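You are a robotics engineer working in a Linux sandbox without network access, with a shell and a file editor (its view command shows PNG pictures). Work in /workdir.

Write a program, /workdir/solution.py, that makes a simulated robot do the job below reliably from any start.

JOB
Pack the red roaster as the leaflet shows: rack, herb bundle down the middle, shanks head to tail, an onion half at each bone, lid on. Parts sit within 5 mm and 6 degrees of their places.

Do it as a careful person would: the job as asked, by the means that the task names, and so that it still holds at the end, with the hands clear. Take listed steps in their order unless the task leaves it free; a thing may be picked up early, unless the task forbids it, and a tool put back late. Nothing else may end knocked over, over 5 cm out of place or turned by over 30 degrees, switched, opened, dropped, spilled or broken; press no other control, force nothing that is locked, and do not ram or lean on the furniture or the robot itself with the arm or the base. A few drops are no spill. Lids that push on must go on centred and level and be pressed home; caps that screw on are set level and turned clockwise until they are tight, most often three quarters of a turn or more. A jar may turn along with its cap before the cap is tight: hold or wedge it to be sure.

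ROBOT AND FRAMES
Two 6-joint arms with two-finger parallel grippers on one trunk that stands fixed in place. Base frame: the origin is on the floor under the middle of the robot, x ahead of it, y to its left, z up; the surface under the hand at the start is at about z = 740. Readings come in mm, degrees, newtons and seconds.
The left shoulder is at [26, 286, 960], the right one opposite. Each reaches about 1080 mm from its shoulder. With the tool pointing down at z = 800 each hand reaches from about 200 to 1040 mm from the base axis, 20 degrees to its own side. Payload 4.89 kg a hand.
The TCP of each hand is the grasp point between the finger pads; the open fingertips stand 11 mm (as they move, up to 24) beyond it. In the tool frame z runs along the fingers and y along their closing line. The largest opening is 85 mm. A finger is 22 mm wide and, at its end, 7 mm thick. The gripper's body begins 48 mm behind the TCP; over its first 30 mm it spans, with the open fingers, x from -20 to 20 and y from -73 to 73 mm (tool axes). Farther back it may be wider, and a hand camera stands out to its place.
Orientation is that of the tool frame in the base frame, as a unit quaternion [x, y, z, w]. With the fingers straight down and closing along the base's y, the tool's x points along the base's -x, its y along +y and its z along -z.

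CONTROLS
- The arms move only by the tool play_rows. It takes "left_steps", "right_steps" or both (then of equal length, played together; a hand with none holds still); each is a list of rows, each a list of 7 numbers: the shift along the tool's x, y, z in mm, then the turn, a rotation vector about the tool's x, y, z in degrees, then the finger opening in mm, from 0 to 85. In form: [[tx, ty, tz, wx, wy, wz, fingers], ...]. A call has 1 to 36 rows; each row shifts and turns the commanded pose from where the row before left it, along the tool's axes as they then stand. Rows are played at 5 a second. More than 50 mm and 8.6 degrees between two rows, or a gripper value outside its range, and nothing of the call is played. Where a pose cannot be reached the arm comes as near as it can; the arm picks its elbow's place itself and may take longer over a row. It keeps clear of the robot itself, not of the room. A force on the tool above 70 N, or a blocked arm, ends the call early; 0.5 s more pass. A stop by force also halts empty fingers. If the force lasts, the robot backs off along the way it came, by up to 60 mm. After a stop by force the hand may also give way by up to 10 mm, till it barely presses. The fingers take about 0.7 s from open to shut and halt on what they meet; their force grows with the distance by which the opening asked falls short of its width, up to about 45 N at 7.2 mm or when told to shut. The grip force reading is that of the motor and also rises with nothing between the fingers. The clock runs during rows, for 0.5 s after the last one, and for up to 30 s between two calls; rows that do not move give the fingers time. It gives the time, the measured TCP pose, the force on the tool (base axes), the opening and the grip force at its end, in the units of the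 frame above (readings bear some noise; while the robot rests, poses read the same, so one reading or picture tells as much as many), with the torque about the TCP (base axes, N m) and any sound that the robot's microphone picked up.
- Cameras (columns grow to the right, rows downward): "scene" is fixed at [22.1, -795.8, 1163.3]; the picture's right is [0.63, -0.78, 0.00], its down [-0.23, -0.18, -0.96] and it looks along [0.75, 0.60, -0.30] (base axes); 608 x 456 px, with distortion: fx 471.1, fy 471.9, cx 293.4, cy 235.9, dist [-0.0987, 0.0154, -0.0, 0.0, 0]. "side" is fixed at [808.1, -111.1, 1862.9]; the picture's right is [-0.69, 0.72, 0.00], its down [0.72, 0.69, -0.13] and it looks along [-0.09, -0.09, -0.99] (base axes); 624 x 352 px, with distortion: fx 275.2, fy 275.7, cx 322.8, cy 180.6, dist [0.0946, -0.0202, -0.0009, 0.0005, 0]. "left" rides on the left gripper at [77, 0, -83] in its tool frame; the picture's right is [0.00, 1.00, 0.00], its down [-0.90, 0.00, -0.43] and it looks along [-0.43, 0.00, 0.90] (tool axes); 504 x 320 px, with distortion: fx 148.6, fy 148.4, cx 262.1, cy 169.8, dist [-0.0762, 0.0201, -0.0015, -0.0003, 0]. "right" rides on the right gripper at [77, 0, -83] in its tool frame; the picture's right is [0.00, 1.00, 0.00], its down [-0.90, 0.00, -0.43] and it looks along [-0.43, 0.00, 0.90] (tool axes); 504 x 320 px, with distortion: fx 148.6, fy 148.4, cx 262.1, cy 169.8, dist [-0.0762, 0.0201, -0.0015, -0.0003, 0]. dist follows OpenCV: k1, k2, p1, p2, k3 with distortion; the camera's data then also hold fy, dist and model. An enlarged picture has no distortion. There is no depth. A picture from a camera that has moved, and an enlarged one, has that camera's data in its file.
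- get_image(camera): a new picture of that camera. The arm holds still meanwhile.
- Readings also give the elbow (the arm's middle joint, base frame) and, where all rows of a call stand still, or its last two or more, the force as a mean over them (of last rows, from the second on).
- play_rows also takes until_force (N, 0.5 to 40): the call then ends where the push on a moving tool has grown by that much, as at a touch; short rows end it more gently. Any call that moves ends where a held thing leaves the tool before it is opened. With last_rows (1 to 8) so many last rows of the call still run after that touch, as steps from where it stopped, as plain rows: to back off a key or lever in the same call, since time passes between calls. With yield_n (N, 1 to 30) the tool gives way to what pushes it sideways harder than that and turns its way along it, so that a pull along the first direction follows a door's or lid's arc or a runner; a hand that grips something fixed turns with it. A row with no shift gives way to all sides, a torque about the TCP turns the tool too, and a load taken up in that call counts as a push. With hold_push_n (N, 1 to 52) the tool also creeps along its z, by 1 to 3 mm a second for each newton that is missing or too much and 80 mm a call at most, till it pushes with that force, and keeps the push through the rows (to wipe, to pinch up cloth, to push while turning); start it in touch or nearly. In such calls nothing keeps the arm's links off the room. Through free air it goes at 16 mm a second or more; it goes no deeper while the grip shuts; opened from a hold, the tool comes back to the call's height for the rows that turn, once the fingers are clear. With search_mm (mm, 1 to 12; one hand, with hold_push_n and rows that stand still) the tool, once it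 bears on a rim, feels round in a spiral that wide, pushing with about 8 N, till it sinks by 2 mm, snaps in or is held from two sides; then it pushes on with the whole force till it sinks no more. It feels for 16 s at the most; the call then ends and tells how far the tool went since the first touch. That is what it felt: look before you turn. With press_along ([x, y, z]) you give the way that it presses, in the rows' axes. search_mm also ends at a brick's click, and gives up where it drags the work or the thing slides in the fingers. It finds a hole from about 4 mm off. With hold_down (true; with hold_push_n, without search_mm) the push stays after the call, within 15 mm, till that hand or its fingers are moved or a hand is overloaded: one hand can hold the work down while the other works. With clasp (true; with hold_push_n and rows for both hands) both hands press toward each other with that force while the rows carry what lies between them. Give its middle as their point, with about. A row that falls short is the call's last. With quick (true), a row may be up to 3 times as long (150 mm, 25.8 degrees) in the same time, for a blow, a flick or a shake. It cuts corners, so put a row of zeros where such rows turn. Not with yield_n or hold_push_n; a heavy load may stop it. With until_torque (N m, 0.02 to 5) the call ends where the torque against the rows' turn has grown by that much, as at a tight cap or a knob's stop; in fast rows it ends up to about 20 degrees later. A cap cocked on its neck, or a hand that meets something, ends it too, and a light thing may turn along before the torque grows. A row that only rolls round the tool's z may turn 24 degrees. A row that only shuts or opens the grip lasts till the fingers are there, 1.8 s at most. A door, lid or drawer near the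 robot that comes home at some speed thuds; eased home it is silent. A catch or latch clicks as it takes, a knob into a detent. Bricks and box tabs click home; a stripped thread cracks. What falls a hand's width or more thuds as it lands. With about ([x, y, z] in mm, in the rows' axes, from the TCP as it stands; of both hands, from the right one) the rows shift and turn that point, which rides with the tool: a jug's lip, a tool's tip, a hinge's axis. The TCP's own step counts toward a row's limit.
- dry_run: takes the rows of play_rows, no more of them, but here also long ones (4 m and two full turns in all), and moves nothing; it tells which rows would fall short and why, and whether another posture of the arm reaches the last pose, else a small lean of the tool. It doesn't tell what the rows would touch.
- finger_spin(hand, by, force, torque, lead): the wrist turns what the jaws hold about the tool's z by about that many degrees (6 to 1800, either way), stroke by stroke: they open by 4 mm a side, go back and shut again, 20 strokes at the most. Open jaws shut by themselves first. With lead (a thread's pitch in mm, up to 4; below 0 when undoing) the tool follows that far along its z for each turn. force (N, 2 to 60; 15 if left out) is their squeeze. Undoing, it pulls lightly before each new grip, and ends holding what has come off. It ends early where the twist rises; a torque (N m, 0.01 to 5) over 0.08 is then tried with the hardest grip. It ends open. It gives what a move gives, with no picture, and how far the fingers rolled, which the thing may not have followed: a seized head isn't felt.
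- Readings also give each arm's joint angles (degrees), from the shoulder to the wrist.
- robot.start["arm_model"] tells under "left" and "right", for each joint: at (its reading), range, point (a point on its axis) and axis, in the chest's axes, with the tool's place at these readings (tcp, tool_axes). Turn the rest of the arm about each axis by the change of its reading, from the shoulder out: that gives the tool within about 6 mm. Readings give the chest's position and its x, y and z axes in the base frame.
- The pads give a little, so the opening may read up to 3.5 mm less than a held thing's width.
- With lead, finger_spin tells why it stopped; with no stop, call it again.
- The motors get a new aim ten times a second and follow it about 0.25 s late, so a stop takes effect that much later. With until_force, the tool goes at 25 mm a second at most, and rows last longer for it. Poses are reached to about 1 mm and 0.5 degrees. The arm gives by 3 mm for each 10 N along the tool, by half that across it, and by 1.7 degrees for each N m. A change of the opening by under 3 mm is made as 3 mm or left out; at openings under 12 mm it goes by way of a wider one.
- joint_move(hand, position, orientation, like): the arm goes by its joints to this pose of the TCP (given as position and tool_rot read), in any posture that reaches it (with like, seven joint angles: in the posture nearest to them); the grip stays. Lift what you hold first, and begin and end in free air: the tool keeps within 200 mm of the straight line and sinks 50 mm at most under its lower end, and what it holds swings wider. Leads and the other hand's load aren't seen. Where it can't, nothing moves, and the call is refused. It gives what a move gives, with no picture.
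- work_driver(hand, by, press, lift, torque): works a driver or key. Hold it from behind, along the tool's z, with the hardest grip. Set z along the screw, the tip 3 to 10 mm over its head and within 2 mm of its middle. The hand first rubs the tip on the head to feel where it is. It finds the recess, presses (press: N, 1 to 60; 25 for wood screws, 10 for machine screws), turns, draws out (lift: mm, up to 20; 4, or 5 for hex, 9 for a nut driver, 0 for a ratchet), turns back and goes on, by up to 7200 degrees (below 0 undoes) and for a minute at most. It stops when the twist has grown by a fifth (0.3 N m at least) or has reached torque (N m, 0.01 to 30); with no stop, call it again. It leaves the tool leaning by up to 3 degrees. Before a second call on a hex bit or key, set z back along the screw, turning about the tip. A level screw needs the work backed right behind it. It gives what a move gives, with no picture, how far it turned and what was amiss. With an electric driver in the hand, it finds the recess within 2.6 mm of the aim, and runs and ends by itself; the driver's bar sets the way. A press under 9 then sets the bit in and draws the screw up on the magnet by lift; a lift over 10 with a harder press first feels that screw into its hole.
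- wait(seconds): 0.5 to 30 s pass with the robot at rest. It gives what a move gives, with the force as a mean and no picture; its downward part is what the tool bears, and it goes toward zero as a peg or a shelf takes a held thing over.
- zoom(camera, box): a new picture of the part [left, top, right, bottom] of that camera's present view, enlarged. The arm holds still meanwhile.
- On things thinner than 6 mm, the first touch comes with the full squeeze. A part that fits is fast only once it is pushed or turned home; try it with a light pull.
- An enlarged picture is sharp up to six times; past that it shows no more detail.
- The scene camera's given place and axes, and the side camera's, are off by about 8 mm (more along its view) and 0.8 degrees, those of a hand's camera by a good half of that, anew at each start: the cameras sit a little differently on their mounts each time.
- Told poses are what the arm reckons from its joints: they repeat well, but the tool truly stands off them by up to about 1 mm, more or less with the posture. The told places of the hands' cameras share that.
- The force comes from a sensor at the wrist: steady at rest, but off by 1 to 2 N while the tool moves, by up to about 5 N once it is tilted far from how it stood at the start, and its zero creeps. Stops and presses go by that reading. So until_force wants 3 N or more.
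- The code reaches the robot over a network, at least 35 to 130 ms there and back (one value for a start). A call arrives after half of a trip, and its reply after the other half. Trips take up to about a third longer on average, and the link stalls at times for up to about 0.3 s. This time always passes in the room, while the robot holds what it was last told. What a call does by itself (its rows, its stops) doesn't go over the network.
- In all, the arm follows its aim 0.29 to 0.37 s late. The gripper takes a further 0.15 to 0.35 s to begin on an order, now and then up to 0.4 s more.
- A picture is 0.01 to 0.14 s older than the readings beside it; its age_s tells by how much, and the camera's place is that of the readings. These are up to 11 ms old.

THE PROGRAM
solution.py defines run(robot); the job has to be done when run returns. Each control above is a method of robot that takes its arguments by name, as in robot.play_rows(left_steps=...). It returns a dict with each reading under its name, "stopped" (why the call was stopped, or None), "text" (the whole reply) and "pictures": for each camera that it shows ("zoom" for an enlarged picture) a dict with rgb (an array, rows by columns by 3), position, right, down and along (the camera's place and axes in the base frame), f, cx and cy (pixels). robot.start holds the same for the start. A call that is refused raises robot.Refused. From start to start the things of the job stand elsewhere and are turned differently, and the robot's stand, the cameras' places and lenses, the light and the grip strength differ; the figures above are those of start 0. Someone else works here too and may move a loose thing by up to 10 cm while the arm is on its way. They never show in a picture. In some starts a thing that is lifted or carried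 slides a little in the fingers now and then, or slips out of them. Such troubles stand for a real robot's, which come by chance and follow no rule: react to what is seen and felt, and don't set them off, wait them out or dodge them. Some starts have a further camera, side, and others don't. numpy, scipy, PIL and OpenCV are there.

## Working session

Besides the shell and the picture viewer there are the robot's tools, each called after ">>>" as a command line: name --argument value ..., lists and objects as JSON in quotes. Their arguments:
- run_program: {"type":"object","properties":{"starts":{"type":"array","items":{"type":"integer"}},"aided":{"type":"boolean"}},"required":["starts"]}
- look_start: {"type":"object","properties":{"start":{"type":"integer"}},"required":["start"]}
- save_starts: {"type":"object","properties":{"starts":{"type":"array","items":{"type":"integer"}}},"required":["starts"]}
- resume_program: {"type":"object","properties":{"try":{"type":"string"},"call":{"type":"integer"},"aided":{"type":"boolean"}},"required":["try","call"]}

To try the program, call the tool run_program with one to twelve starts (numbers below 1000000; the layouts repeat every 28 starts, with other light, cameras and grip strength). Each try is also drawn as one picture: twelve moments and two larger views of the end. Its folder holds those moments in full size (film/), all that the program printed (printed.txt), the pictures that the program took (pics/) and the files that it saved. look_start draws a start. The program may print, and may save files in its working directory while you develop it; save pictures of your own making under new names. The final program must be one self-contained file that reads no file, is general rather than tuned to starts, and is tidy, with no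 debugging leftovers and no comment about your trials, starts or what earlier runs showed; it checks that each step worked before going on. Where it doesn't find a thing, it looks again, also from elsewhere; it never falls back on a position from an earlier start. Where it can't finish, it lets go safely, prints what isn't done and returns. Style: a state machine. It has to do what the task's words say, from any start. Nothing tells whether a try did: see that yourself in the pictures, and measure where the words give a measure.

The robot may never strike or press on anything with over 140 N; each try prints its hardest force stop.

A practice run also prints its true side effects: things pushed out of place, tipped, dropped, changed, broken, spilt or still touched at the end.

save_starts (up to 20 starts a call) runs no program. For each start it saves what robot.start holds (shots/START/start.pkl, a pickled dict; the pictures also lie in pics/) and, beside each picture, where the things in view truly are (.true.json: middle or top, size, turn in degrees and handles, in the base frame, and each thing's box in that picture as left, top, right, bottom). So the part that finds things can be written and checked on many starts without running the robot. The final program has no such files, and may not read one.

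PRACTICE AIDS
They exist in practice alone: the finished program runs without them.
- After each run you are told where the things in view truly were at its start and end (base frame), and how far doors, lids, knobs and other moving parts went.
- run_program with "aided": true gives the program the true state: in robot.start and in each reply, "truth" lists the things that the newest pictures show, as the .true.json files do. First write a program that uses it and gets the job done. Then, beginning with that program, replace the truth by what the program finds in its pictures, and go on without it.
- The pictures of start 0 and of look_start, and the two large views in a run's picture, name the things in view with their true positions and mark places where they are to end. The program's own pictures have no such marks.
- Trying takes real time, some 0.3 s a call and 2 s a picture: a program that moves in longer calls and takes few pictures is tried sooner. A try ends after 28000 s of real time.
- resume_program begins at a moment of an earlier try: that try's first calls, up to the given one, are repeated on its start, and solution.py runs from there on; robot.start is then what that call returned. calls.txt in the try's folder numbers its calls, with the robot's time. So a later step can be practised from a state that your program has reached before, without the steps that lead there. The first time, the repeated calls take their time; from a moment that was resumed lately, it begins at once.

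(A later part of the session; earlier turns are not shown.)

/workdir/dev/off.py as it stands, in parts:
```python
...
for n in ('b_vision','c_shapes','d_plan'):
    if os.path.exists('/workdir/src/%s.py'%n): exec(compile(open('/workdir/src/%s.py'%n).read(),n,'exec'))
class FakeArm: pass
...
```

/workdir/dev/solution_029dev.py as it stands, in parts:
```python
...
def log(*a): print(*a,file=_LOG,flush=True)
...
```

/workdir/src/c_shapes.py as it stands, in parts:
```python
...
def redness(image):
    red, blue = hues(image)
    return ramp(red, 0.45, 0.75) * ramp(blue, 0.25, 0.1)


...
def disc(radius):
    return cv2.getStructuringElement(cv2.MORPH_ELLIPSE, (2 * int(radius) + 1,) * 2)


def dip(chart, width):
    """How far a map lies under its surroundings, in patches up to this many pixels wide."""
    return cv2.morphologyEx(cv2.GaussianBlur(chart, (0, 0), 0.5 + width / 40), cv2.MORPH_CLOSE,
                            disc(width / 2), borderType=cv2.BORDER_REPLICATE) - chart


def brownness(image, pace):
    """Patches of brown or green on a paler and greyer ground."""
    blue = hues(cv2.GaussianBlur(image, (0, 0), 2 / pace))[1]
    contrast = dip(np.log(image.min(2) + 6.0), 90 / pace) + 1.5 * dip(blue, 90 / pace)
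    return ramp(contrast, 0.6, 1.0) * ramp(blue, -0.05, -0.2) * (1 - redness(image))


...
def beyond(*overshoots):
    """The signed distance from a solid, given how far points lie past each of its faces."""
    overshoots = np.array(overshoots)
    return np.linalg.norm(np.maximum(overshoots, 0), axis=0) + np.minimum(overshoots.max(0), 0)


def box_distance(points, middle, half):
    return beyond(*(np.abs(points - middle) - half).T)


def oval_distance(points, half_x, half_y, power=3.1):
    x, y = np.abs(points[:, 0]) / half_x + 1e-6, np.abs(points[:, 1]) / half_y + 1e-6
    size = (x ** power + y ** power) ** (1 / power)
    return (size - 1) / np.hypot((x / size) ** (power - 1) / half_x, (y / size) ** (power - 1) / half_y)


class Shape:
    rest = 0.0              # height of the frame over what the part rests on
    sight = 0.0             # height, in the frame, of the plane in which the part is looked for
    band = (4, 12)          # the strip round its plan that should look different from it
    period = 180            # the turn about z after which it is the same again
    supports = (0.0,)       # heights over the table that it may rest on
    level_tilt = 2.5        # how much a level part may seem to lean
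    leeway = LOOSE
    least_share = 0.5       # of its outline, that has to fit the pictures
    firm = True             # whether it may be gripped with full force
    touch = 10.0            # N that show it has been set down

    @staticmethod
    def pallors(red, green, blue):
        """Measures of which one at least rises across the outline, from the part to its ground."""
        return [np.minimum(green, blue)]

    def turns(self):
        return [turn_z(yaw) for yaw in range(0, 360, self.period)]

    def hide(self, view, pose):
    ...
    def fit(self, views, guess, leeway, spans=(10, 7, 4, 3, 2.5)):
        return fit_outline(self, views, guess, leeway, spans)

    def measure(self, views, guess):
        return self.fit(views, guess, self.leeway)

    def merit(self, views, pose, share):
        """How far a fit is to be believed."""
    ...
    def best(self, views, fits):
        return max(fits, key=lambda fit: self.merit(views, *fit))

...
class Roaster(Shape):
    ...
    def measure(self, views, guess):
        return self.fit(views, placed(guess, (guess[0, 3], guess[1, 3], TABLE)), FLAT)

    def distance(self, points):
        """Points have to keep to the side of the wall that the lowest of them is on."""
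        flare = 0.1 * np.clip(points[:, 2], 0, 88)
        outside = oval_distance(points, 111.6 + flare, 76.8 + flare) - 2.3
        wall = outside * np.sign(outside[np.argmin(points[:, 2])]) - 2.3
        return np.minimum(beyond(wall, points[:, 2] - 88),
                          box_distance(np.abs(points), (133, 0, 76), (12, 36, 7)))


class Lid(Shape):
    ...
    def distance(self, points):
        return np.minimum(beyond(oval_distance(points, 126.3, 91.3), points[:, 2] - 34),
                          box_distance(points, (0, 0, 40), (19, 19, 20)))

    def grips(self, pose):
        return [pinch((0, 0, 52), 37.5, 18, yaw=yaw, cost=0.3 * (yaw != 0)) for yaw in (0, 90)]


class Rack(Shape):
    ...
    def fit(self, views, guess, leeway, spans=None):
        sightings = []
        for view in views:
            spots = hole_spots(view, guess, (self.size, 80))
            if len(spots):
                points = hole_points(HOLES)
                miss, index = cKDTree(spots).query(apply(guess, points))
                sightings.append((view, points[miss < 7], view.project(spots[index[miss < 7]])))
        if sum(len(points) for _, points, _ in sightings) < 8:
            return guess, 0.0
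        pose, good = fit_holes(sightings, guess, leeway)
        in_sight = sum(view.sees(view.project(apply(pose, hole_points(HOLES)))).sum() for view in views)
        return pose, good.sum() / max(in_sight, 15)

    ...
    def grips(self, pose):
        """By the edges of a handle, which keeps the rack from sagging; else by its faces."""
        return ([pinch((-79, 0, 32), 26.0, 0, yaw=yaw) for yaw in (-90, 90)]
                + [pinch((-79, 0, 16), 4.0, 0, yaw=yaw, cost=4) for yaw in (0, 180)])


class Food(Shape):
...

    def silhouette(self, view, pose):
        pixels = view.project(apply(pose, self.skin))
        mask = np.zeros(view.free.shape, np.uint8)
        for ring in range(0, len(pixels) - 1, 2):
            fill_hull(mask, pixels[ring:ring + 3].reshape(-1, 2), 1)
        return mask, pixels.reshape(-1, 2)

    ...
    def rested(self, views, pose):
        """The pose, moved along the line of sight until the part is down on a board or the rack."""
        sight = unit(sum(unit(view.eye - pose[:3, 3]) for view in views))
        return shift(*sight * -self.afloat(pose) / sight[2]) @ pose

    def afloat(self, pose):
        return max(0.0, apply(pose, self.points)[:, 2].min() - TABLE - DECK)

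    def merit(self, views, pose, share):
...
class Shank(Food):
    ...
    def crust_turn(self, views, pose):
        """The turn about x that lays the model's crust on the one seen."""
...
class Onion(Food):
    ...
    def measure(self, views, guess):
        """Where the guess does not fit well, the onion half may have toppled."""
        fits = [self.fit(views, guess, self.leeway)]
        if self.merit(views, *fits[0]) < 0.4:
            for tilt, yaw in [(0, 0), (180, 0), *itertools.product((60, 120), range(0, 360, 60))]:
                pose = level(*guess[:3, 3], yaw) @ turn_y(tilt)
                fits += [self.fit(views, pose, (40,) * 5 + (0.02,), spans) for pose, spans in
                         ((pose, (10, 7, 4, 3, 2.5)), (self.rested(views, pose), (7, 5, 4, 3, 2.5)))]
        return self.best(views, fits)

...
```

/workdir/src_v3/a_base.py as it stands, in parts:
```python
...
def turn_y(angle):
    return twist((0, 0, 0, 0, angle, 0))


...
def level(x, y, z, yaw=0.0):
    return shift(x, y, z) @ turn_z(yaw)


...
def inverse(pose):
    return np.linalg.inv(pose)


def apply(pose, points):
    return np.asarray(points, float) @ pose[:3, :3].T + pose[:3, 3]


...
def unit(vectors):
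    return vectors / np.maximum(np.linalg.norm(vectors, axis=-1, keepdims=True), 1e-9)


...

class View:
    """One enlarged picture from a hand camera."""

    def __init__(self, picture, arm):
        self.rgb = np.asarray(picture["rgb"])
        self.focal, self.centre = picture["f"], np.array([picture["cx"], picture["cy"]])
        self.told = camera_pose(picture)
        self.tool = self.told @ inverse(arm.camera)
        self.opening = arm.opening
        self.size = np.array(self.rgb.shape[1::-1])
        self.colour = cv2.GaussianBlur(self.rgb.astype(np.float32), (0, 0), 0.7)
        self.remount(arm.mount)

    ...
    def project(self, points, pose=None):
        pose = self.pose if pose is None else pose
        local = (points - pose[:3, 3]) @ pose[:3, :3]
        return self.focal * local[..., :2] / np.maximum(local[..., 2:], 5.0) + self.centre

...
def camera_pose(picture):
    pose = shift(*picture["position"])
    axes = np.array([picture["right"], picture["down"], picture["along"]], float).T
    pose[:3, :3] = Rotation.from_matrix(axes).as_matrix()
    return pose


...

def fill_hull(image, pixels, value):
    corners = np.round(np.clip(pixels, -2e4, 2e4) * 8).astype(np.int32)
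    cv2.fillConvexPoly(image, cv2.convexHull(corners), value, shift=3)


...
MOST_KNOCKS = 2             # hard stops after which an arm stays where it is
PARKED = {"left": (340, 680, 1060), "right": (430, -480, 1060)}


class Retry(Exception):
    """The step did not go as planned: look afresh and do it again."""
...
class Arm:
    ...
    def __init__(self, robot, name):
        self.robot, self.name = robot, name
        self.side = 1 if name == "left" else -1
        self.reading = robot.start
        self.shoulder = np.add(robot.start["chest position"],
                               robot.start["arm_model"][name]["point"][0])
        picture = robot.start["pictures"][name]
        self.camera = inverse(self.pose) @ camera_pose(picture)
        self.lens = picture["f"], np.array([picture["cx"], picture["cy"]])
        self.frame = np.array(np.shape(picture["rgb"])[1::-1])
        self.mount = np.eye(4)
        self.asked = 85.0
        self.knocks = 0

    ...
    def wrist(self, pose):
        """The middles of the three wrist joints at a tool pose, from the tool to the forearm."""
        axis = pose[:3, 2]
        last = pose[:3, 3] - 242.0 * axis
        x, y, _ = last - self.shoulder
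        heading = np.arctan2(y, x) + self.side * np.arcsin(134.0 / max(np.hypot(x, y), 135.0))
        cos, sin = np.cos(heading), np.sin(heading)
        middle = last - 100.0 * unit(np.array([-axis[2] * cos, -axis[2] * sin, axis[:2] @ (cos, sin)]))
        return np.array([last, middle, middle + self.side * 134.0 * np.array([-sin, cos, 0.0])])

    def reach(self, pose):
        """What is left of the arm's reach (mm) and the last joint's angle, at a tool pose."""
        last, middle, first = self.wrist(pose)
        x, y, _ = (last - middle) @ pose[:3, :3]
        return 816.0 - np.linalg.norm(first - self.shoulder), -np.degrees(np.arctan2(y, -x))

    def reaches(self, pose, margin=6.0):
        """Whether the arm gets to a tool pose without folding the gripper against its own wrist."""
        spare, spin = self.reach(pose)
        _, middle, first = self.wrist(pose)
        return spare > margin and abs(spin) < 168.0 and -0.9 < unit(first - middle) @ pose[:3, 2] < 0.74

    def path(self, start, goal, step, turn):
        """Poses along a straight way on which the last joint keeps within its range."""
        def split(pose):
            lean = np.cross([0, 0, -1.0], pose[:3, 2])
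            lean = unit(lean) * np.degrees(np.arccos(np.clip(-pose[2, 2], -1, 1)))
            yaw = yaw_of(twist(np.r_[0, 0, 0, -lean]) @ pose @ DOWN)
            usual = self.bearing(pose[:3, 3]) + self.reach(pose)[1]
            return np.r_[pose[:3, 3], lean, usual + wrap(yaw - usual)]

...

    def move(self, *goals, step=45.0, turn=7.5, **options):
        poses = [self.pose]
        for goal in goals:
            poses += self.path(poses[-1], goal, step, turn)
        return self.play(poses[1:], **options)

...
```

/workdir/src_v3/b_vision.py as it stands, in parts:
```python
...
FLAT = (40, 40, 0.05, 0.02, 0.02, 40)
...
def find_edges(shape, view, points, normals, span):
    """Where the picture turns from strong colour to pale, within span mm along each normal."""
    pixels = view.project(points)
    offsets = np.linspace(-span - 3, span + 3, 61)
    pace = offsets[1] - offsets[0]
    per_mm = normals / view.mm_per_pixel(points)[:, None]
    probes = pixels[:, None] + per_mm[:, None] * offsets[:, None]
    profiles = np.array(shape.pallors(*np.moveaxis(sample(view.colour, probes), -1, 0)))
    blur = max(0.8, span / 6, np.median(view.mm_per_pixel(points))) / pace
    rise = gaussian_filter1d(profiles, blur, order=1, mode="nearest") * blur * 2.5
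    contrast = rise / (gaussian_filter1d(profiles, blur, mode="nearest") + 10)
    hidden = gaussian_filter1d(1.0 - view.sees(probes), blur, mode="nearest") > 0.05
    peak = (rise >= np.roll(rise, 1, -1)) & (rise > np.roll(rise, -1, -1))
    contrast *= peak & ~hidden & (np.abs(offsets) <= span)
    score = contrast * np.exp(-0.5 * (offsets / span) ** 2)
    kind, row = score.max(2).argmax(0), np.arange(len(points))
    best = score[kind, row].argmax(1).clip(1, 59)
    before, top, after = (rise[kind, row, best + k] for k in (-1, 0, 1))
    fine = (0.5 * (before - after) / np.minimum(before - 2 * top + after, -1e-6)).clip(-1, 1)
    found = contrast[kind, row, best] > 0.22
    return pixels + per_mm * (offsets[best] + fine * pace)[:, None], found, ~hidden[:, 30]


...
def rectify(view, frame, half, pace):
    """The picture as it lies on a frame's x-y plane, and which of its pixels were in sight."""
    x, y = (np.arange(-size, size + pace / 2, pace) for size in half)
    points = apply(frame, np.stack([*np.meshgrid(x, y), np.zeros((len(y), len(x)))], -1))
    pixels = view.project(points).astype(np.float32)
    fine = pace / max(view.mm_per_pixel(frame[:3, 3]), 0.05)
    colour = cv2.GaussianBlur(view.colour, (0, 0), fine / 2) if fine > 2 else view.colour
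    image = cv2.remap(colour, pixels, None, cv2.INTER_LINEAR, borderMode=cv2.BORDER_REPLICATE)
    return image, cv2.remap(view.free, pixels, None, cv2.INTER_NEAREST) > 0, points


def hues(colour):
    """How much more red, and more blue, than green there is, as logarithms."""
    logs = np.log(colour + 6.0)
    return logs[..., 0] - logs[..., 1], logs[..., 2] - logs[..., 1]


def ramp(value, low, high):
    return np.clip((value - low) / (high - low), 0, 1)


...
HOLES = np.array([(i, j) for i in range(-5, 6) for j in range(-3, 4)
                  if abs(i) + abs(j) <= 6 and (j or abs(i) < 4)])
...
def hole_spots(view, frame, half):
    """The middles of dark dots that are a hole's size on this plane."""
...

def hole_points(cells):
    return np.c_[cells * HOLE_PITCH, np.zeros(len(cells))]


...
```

View /workdir/pics/m.png

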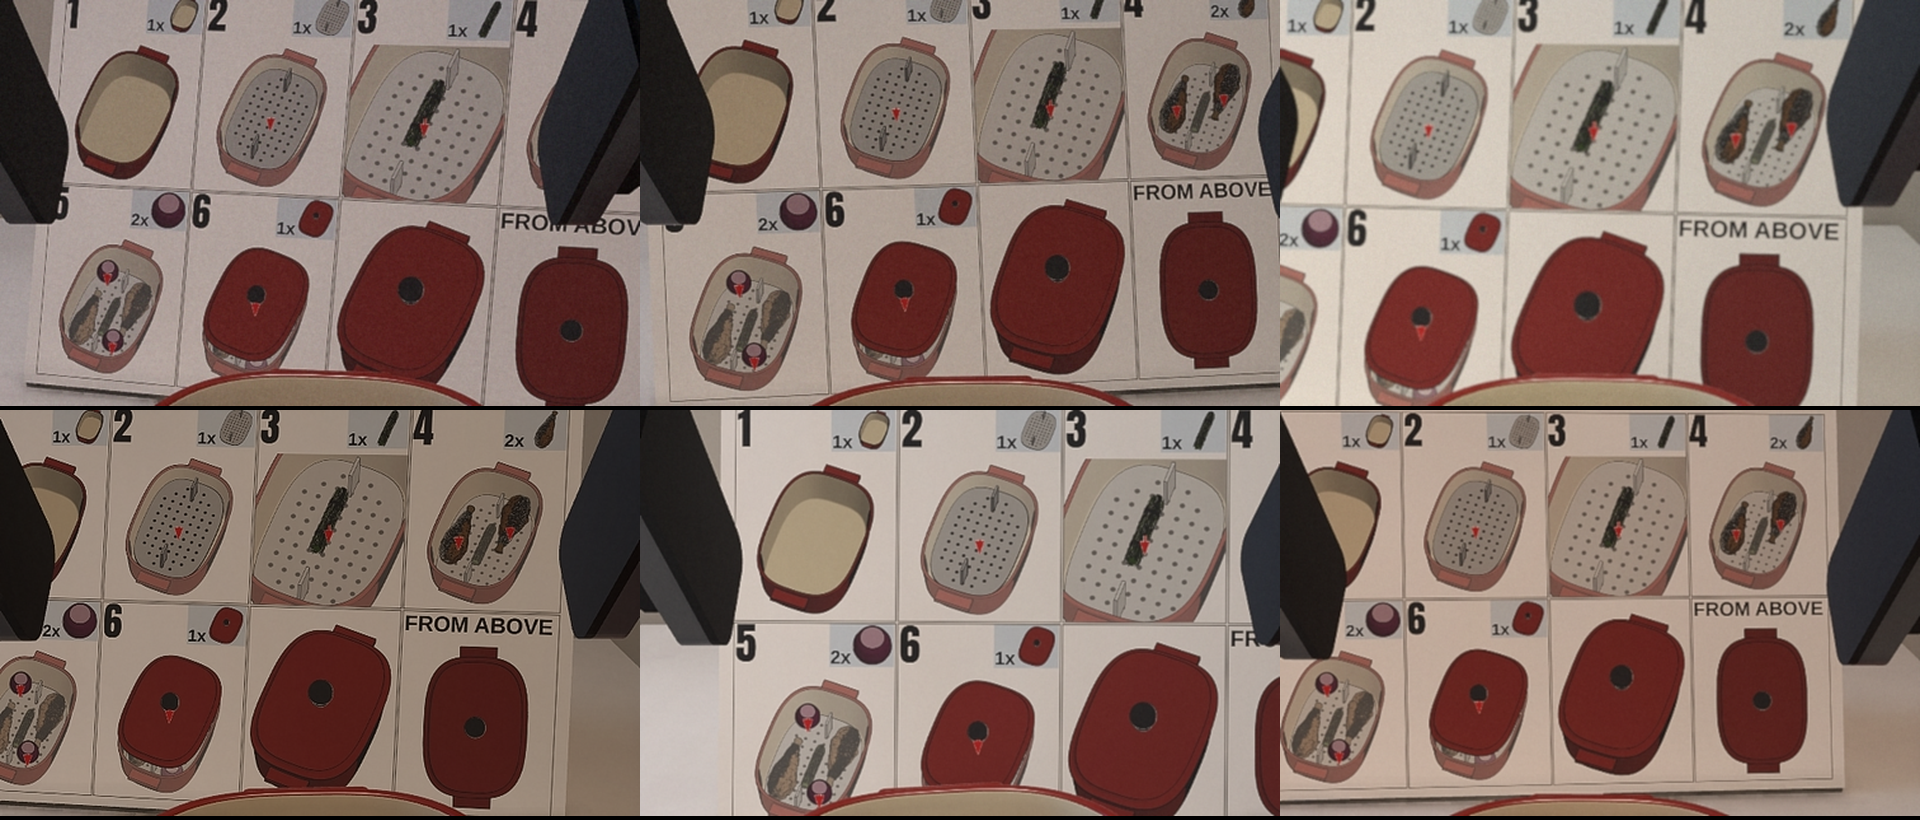

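```bash
cd /workdir && awk 'length>100{print FILENAME":"FNR": "length": "$0}' src/*.py; python3 -m pyflakes solution.py 2>&1 | head; python3 -m pycodestyle --version 2>&1 | head -1
```

```text
src/a_base.py:277: 103:         middle = last - 100.0 * unit(np.array([-axis[2] * cos, -axis[2] * sin, axis[:2] @ (cos, sin)]))
src/a_base.py:290: 104:         return spare > margin and abs(spin) < 168.0 and -0.9 < unit(first - middle) @ pose[:3, 2] < 0.74
src/b_vision.py:6: 101: LOOSE = (40, 40, 40, 40, 40, 40)        # how far a fit may leave its first guess, in the part's axes
src/b_vision.py:121: 102:     depth = cv2.erode(cv2.GaussianBlur(shade, (0, 0), 1.2), ring) - cv2.GaussianBlur(shade, (0, 0), 2)
src/c_shapes.py:42: 101: Grip = namedtuple("Grip", "entry hold cost")    # the jaws as they meet the part, and as they hold it
src/c_shapes.py:75: 104:     return (size - 1) / np.hypot((x / size) ** (power - 1) / half_x, (y / size) ** (power - 1) / half_y)
src/c_shapes.py:154: 101:         """Every pose near a point in which two pictures show the part: (pose, share), best first."""
src/c_shapes.py:163: 102:         """The exact pose, if the pictures show the part level on one of these supports; else None."""
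src/c_shapes.py:224: 101:         dark = dip(np.log(image[..., 0] + 6), 70 / pace) * ramp(np.abs(hues(image)).sum(0), 0.7, 0.3)
src/c_shapes.py:272: 104:         in_sight = sum(view.sees(view.project(apply(pose, hole_points(HOLES)))).sum() for view in views)
src/c_shapes.py:333: 101:         keep = np.nonzero(((curve > 3) & (curve < view.size - 4)).all(1))[0][::1 + len(curve) // 200]
src/c_shapes.py:398: 111:         return self.best(views, [self.fit(views, pose @ self.crust_turn(views, pose), self.leeway, (6, 4, 2.5))
src/c_shapes.py:466: 102:                 matches.append(np.abs(ramp(light - np.percentile(light, 20), 0.6, 1.0) - skin[shown]))
src/c_shapes.py:479: 101:                          ((pose, (10, 7, 4, 3, 2.5)), (self.rested(views, pose), (7, 5, 4, 3, 2.5)))]
src/c_shapes.py:483: 104:         """Let go at under 60 degrees, it falls onto its base; from upside down that takes two steps."""
src/e_job.py:132: 102:         """Pictures from either side. After a mishap they are taken from new places, against glare."""
src/e_job.py:136: 106:         return [self.look(arm, point, radius, distance, slant, angle, swing) for angle in (first, -first)]
src/e_job.py:180: 103:         places = [(self.homes[RACK][0, 3] + dx, y) for dx in (-130, 90) for y in range(-520, 521, 208)]
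src/e_job.py:233: 101:             self.arm.move(raised(start, min(LIFT, TRAVEL - start[2, 3])), self.hover(start), step=20)
src/e_job.py:305: 101:             mount, pose, miss = calibrate(sightings) if len(sightings) >= 4 else (None, None, np.inf)
src/e_job.py:335: 102:         views = self.look_twice(arm, roaster.pose[:3, 3] + [0, 0, 70], 150, 260, 20 if covers else 12)
src/e_job.py:343: 101:         lost = [thing for thing in covers or food or self.contents() if not self.refit(thing, views)]
src/e_job.py:371: 107:             strays.sort(key=lambda thing: thing.shape.rest - thing.pose[2, 3] + 6 * (thing.shape is shape))
src/e_job.py:448: 103:         thing, shape, arm, others = self.thing, self.thing.shape, self.arms[0], self.others(self.thing)
src/e_job.py:457: 101:         self.plan = self.plan or plan_transfer(arm, thing, self.spare_places(), others, self.mishaps)
src/e_job.py:470: 103:         views = self.without_others([arm.picture(ball(thing.pose[:3, 3], shape.size + 20, 30))], thing)
src/e_job.py:498: 103:         views = self.without_others([arm.picture(ball(thing.pose[:3, 3], shape.size + 10, 25))], thing)
src/e_job.py:503: 101:                     shape is RACK or np.linalg.norm(slide[:3]) > 5 or np.linalg.norm(slide[3:]) > 7):
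python3.13: No module named pyflakes
python3.13: No module named pycodestyle
```

```bash
cd /workdir && cp -r src src_v4 && cat > dev/ed.py <<'E'
def sub(f,a,b):
    f='/workdir/src/%s.py'%f
    s=open(f).read();assert s.count(a)==1,(f,a,s.count(a));open(f,'w').write(s.replace(a,b))
E
python3 - <<'E'
exec(open('/workdir/dev/ed.py').read())
A='a_base'
sub(A,'''PARKED = {"left": (340, 680, 1060), "right": (430, -480, 1060)}
''','''PARKED = {"left": (340, 680, 1060), "right": (430, -480, 1060)}
LINKS = (242.0, 100.0, 134.0)   # lengths from the TCP back to each wrist joint in turn
STRETCH = 816.0                 # length from the shoulder to the wrist, with the elbow straight
''')
sub(A,'''        axis = pose[:3, 2]
        last = pose[:3, 3] - 242.0 * axis
        x, y, _ = last - self.shoulder
        heading = np.arctan2(y, x) + self.side * np.arcsin(134.0 / max(np.hypot(x, y), 135.0))
        cos, sin = np.cos(heading), np.sin(heading)
        middle = last - 100.0 * unit(np.array([-axis[2] * cos, -axis[2] * sin, axis[:2] @ (cos, sin)]))
        return np.array([last, middle, middle + self.side * 134.0 * np.array([-sin, cos, 0.0])])
''','''        last = pose[:3, 3] - LINKS[0] * pose[:3, 2]
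        x, y, _ = last - self.shoulder
        heading = np.arctan2(y, x) + self.side * np.arcsin(min(LINKS[2] / np.hypot(x, y), 0.99))
        across = np.array([-np.sin(heading), np.cos(heading), 0.0])
        middle = last - LINKS[1] * unit(np.cross(pose[:3, 2], across))
        return np.array([last, middle, middle + self.side * LINKS[2] * across])
''')
sub(A,"return 816.0 - np.linalg.norm(first - self.shoulder), -np.degrees(np.arctan2(y, -x))","return STRETCH - np.linalg.norm(first - self.shoulder), -np.degrees(np.arctan2(y, -x))")
sub(A,'''        """Whether the arm gets to a tool pose without folding the gripper against its own wrist."""
        spare, spin = self.reach(pose)
        _, middle, first = self.wrist(pose)
        return spare > margin and abs(spin) < 168.0 and -0.9 < unit(first - middle) @ pose[:3, 2] < 0.74
''','''        """Whether the arm gets to a tool pose without folding the gripper against its wrist."""
        spare, spin = self.reach(pose)
        _, middle, first = self.wrist(pose)
        fold = unit(first - middle) @ pose[:3, 2]
        return spare > margin and abs(spin) < 168.0 and -0.9 < fold < 0.74
''')
sub(A,'''        def split(pose):
            lean''','''        def split(pose):
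            """A pose as position, lean and yaw, the yaw counted as the last joint has it."""
            lean''')
sub(A,'''    def move(self, *goals, step=45.0, turn=7.5, **options):
''','''    def move(self, *goals, step=45.0, turn=7.5, **options):
        """Move through these tool poses, by at most step mm and turn degrees in a row."""
''')
sub(A,'''class View:
    """One enlarged picture from a hand camera."""
''','''class View:
    """One enlarged picture from a hand camera, with the camera's place."""
''')
sub(A,'''        self.camera = inverse(self.pose) @ camera_pose(picture)
''','''        self.camera = inverse(self.pose) @ camera_pose(picture)     # as told, in the tool frame
''')
sub(A,'''        self.mount = np.eye(4)
        self.asked = 85.0
''','''        self.mount = np.eye(4)      # from the camera's told pose to its true one
        self.asked = 85.0           # the opening that the fingers are sent to
''')
B='b_vision'
sub(B,'''LOOSE = (40, 40, 40, 40, 40, 40)        # how far a fit may leave its first guess, in the part's axes
FLAT''','''# Leeways: how far a fit may shift and turn from its first guess, in the part's axes.
LOOSE = (40, 40, 40, 40, 40, 40)
FLAT''')
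sub(B,'''    depth = cv2.erode(cv2.GaussianBlur(shade, (0, 0), 1.2), ring) - cv2.GaussianBlur(shade, (0, 0), 2)
''','''    depth = cv2.erode(blurred(shade, 1.2), ring) - blurred(shade, 2)
''')
sub(B,"colour = cv2.GaussianBlur(view.colour, (0, 0), fine / 2) if","colour = blurred(view.colour, fine / 2) if")
sub(A,"cv2.GaussianBlur(self.rgb.astype(np.float32), (0, 0), 0.7)","blurred(self.rgb.astype(np.float32), 0.7)")
sub(A,'''def fill_hull(image''','''def blurred(image, sigma):
    return cv2.GaussianBlur(image, (0, 0), sigma)


def fill_hull(image''')
sub(B,'''    """Where the picture turns from strong colour to pale, within span mm along each normal."""
''','''    """Where the picture turns from strong colour to pale, within span mm along each normal.

    Gives the pixels, whether each is an edge, and whether each point is in sight.
    """
''')
sub(B,'''def ramp(value, low, high):
''','''def ramp(value, low, high):
    """0 at low and beyond, 1 at high and beyond."""
''')
sub(B,'''def hole_points(cells):
''','''def hole_points(cells):
    """Where these cells of the grid of holes lie in the rack's frame."""
''')
C='c_shapes'
sub(C,'''    return cv2.morphologyEx(cv2.GaussianBlur(chart, (0, 0), 0.5 + width / 40), cv2.MORPH_CLOSE,
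                            disc(width / 2), borderType=cv2.BORDER_REPLICATE) - chart
''','''    return cv2.morphologyEx(blurred(chart, 0.5 + width / 40), cv2.MORPH_CLOSE, disc(width / 2),
                            borderType=cv2.BORDER_REPLICATE) - chart
''')
sub(C,"hues(cv2.GaussianBlur(image, (0, 0), 2 / pace))[1]","hues(blurred(image, 2 / pace))[1]")
sub(C,'''Grip = namedtuple("Grip", "entry hold cost")    # the jaws as they meet the part, and as they hold it''','''Grip = namedtuple("Grip", "entry hold cost")    # the jaws as they meet the part and as they hold it''')
sub(C,'''def oval_distance(points, half_x, half_y, power=3.1):
    x, y = np.abs(points[:, 0]) / half_x + 1e-6, np.abs(points[:, 1]) / half_y + 1e-6
    size = (x ** power + y ** power) ** (1 / power)
    return (size - 1) / np.hypot((x / size) ** (power - 1) / half_x, (y / size) ** (power - 1) / half_y)
''','''def oval_distance(points, half_x, half_y, power=3.1):
    """The signed distance from an upright superellipse, to first order."""
    x, y = np.abs(points[:, 0]) / half_x + 1e-6, np.abs(points[:, 1]) / half_y + 1e-6
    size = (x ** power + y ** power) ** (1 / power)
    slope = np.hypot((x / size) ** (power - 1) / half_x, (y / size) ** (power - 1) / half_y)
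    return (size - 1) / slope
''')
sub(C,'''class Shape:
    rest = 0.0 ''','''class Shape:
    """A kind of thing.

    Each kind has a name, a size (its radius), points on its surface, a plan (its outline from
    above) and a slack (how well edges fit it). It also tells its outline in a picture, maps of
    how much a picture looks like it, the distance of points from it, and its grips.
    """

    rest = 0.0 ''')
sub(C,'''    def turns(self):
''','''    def turns(self):
        """The turns that leave the part as it was."""
''')
sub(C,'''    def measure(self, views, guess):
        return self.fit(views, guess, self.leeway)
''','''    def measure(self, views, guess):
        """The pose near a guess that fits the pictures best, and the share that fits."""
        return self.fit(views, guess, self.leeway)
''')
sub(C,'''"""Every pose near a point in which two pictures show the part: (pose, share), best first."""''','''"""Every (pose, share) near a point in which two pictures show the part, best first."""''')
sub(C,'''"""The exact pose, if the pictures show the part level on one of these supports; else None."""''','''"""The exact pose if the pictures show the part level on one of these supports, or None."""''')
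sub(C,'''        dark = dip(np.log(image[..., 0] + 6), 70 / pace) * ramp(np.abs(hues(image)).sum(0), 0.7, 0.3)
        score = (cv2.GaussianBlur(dark * in_sight, (0, 0), 10 / pace)
                 * cv2.GaussianBlur(redness(image), (0, 0), 25 / pace))
''','''        dark = dip(np.log(image[..., 0] + 6), 70 / pace)
        grey = ramp(np.abs(hues(image)).sum(0), 0.7, 0.3)
        score = blurred(dark * grey * in_sight, 10 / pace) * blurred(redness(image), 25 / pace)
''')
sub(C,'''        sightings = []
        for view in views:
            spots = hole_spots(view, guess, (self.size, 80))
            if len(spots):
                points = hole_points(HOLES)
                miss, index = cKDTree(spots).query(apply(guess, points))
                sightings.append((view, points[miss < 7], view.project(spots[index[miss < 7]])))
''','''        holes, sightings = hole_points(HOLES), []
        for view in views:
            spots = hole_spots(view, guess, (self.size, 80))
            if len(spots):
                miss, index = cKDTree(spots).query(apply(guess, holes))
                sightings.append((view, holes[miss < 7], view.project(spots[index[miss < 7]])))
''')
sub(C,"view.project(apply(pose, hole_points(HOLES)))).sum()","view.project(apply(pose, holes))).sum()")
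sub(C,'''    def distance(self, points):
        return box_distance(np.abs(points), (79, 0, 26), (13, 2, 27))''','''    def distance(self, points):
        """From the two upright handles."""
        return box_distance(np.abs(points), (79, 0, 26), (13, 2, 27))''')
sub(C,'''        keep = np.nonzero(((curve > 3) & (curve < view.size - 4)).all(1))[0][::1 + len(curve) // 200]
''','''        in_frame = ((curve > 3) & (curve < view.size - 4)).all(1)
        keep = np.nonzero(in_frame)[0][::1 + len(curve) // 200]
''')
sub(C,'''    def silhouette(self, view, pose):
''','''    def silhouette(self, view, pose):
        """The part's mask in a picture, and the pixels of its points."""
''')
sub(C,'''    def afloat(self, pose):
''','''    def afloat(self, pose):
        """How far the part would hang over the highest thing that it is likely to rest on."""
''')
sub(C,'''        return self.best(views, [self.fit(views, pose @ self.crust_turn(views, pose), self.leeway, (6, 4, 2.5))
                                 for pose in guesses])
''','''        rolled = [pose @ self.crust_turn(views, pose) for pose in guesses]
        return self.best(views, [self.fit(views, pose, self.leeway, (6, 4, 2.5)) for pose in rolled])
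''')
sub(C,'''                matches.append(np.abs(ramp(light - np.percentile(light, 20), 0.6, 1.0) - skin[shown]))
''','''                flesh = ramp(light - np.percentile(light, 20), 0.6, 1.0)
                matches.append(np.abs(flesh - skin[shown]))
''')
sub(C,'''            for tilt, yaw in [(0, 0), (180, 0), *itertools.product((60, 120), range(0, 360, 60))]:
                pose = level(*guess[:3, 3], yaw) @ turn_y(tilt)
                fits += [self.fit(views, pose, (40,) * 5 + (0.02,), spans) for pose, spans in
                         ((pose, (10, 7, 4, 3, 2.5)), (self.rested(views, pose), (7, 5, 4, 3, 2.5)))]
''','''            leeway = (40, 40, 40, 40, 40, 0.02)
            for tilt, yaw in [(0, 0), (180, 0), *itertools.product((60, 120), range(0, 360, 60))]:
                pose = level(*guess[:3, 3], yaw) @ turn_y(tilt)
                fits.append(self.fit(views, pose, leeway))
                fits.append(self.fit(views, self.rested(views, pose), leeway, (7, 5, 4, 3, 2.5)))
''')
sub(C,'''"""Let go at under 60 degrees, it falls onto its base; from upside down that takes two steps."""''','''"""Let go at under 60 degrees it falls onto its base; from upside down it takes two goes."""''')
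sub(C,'''    def grips(self, pose):
        square = [''','''    def grips(self, pose):
        """Square across it; or, at the end of the arm's reach, slanting at its near end."""
        square = [''')
E
awk 'length>100{print FILENAME":"FNR": "length": "$0}' src/[a-d]*.py
```

```text
src/c_shapes.py:413: 101:         return self.best(views, [self.fit(views, pose, self.leeway, (6, 4, 2.5)) for pose in rolled])
```

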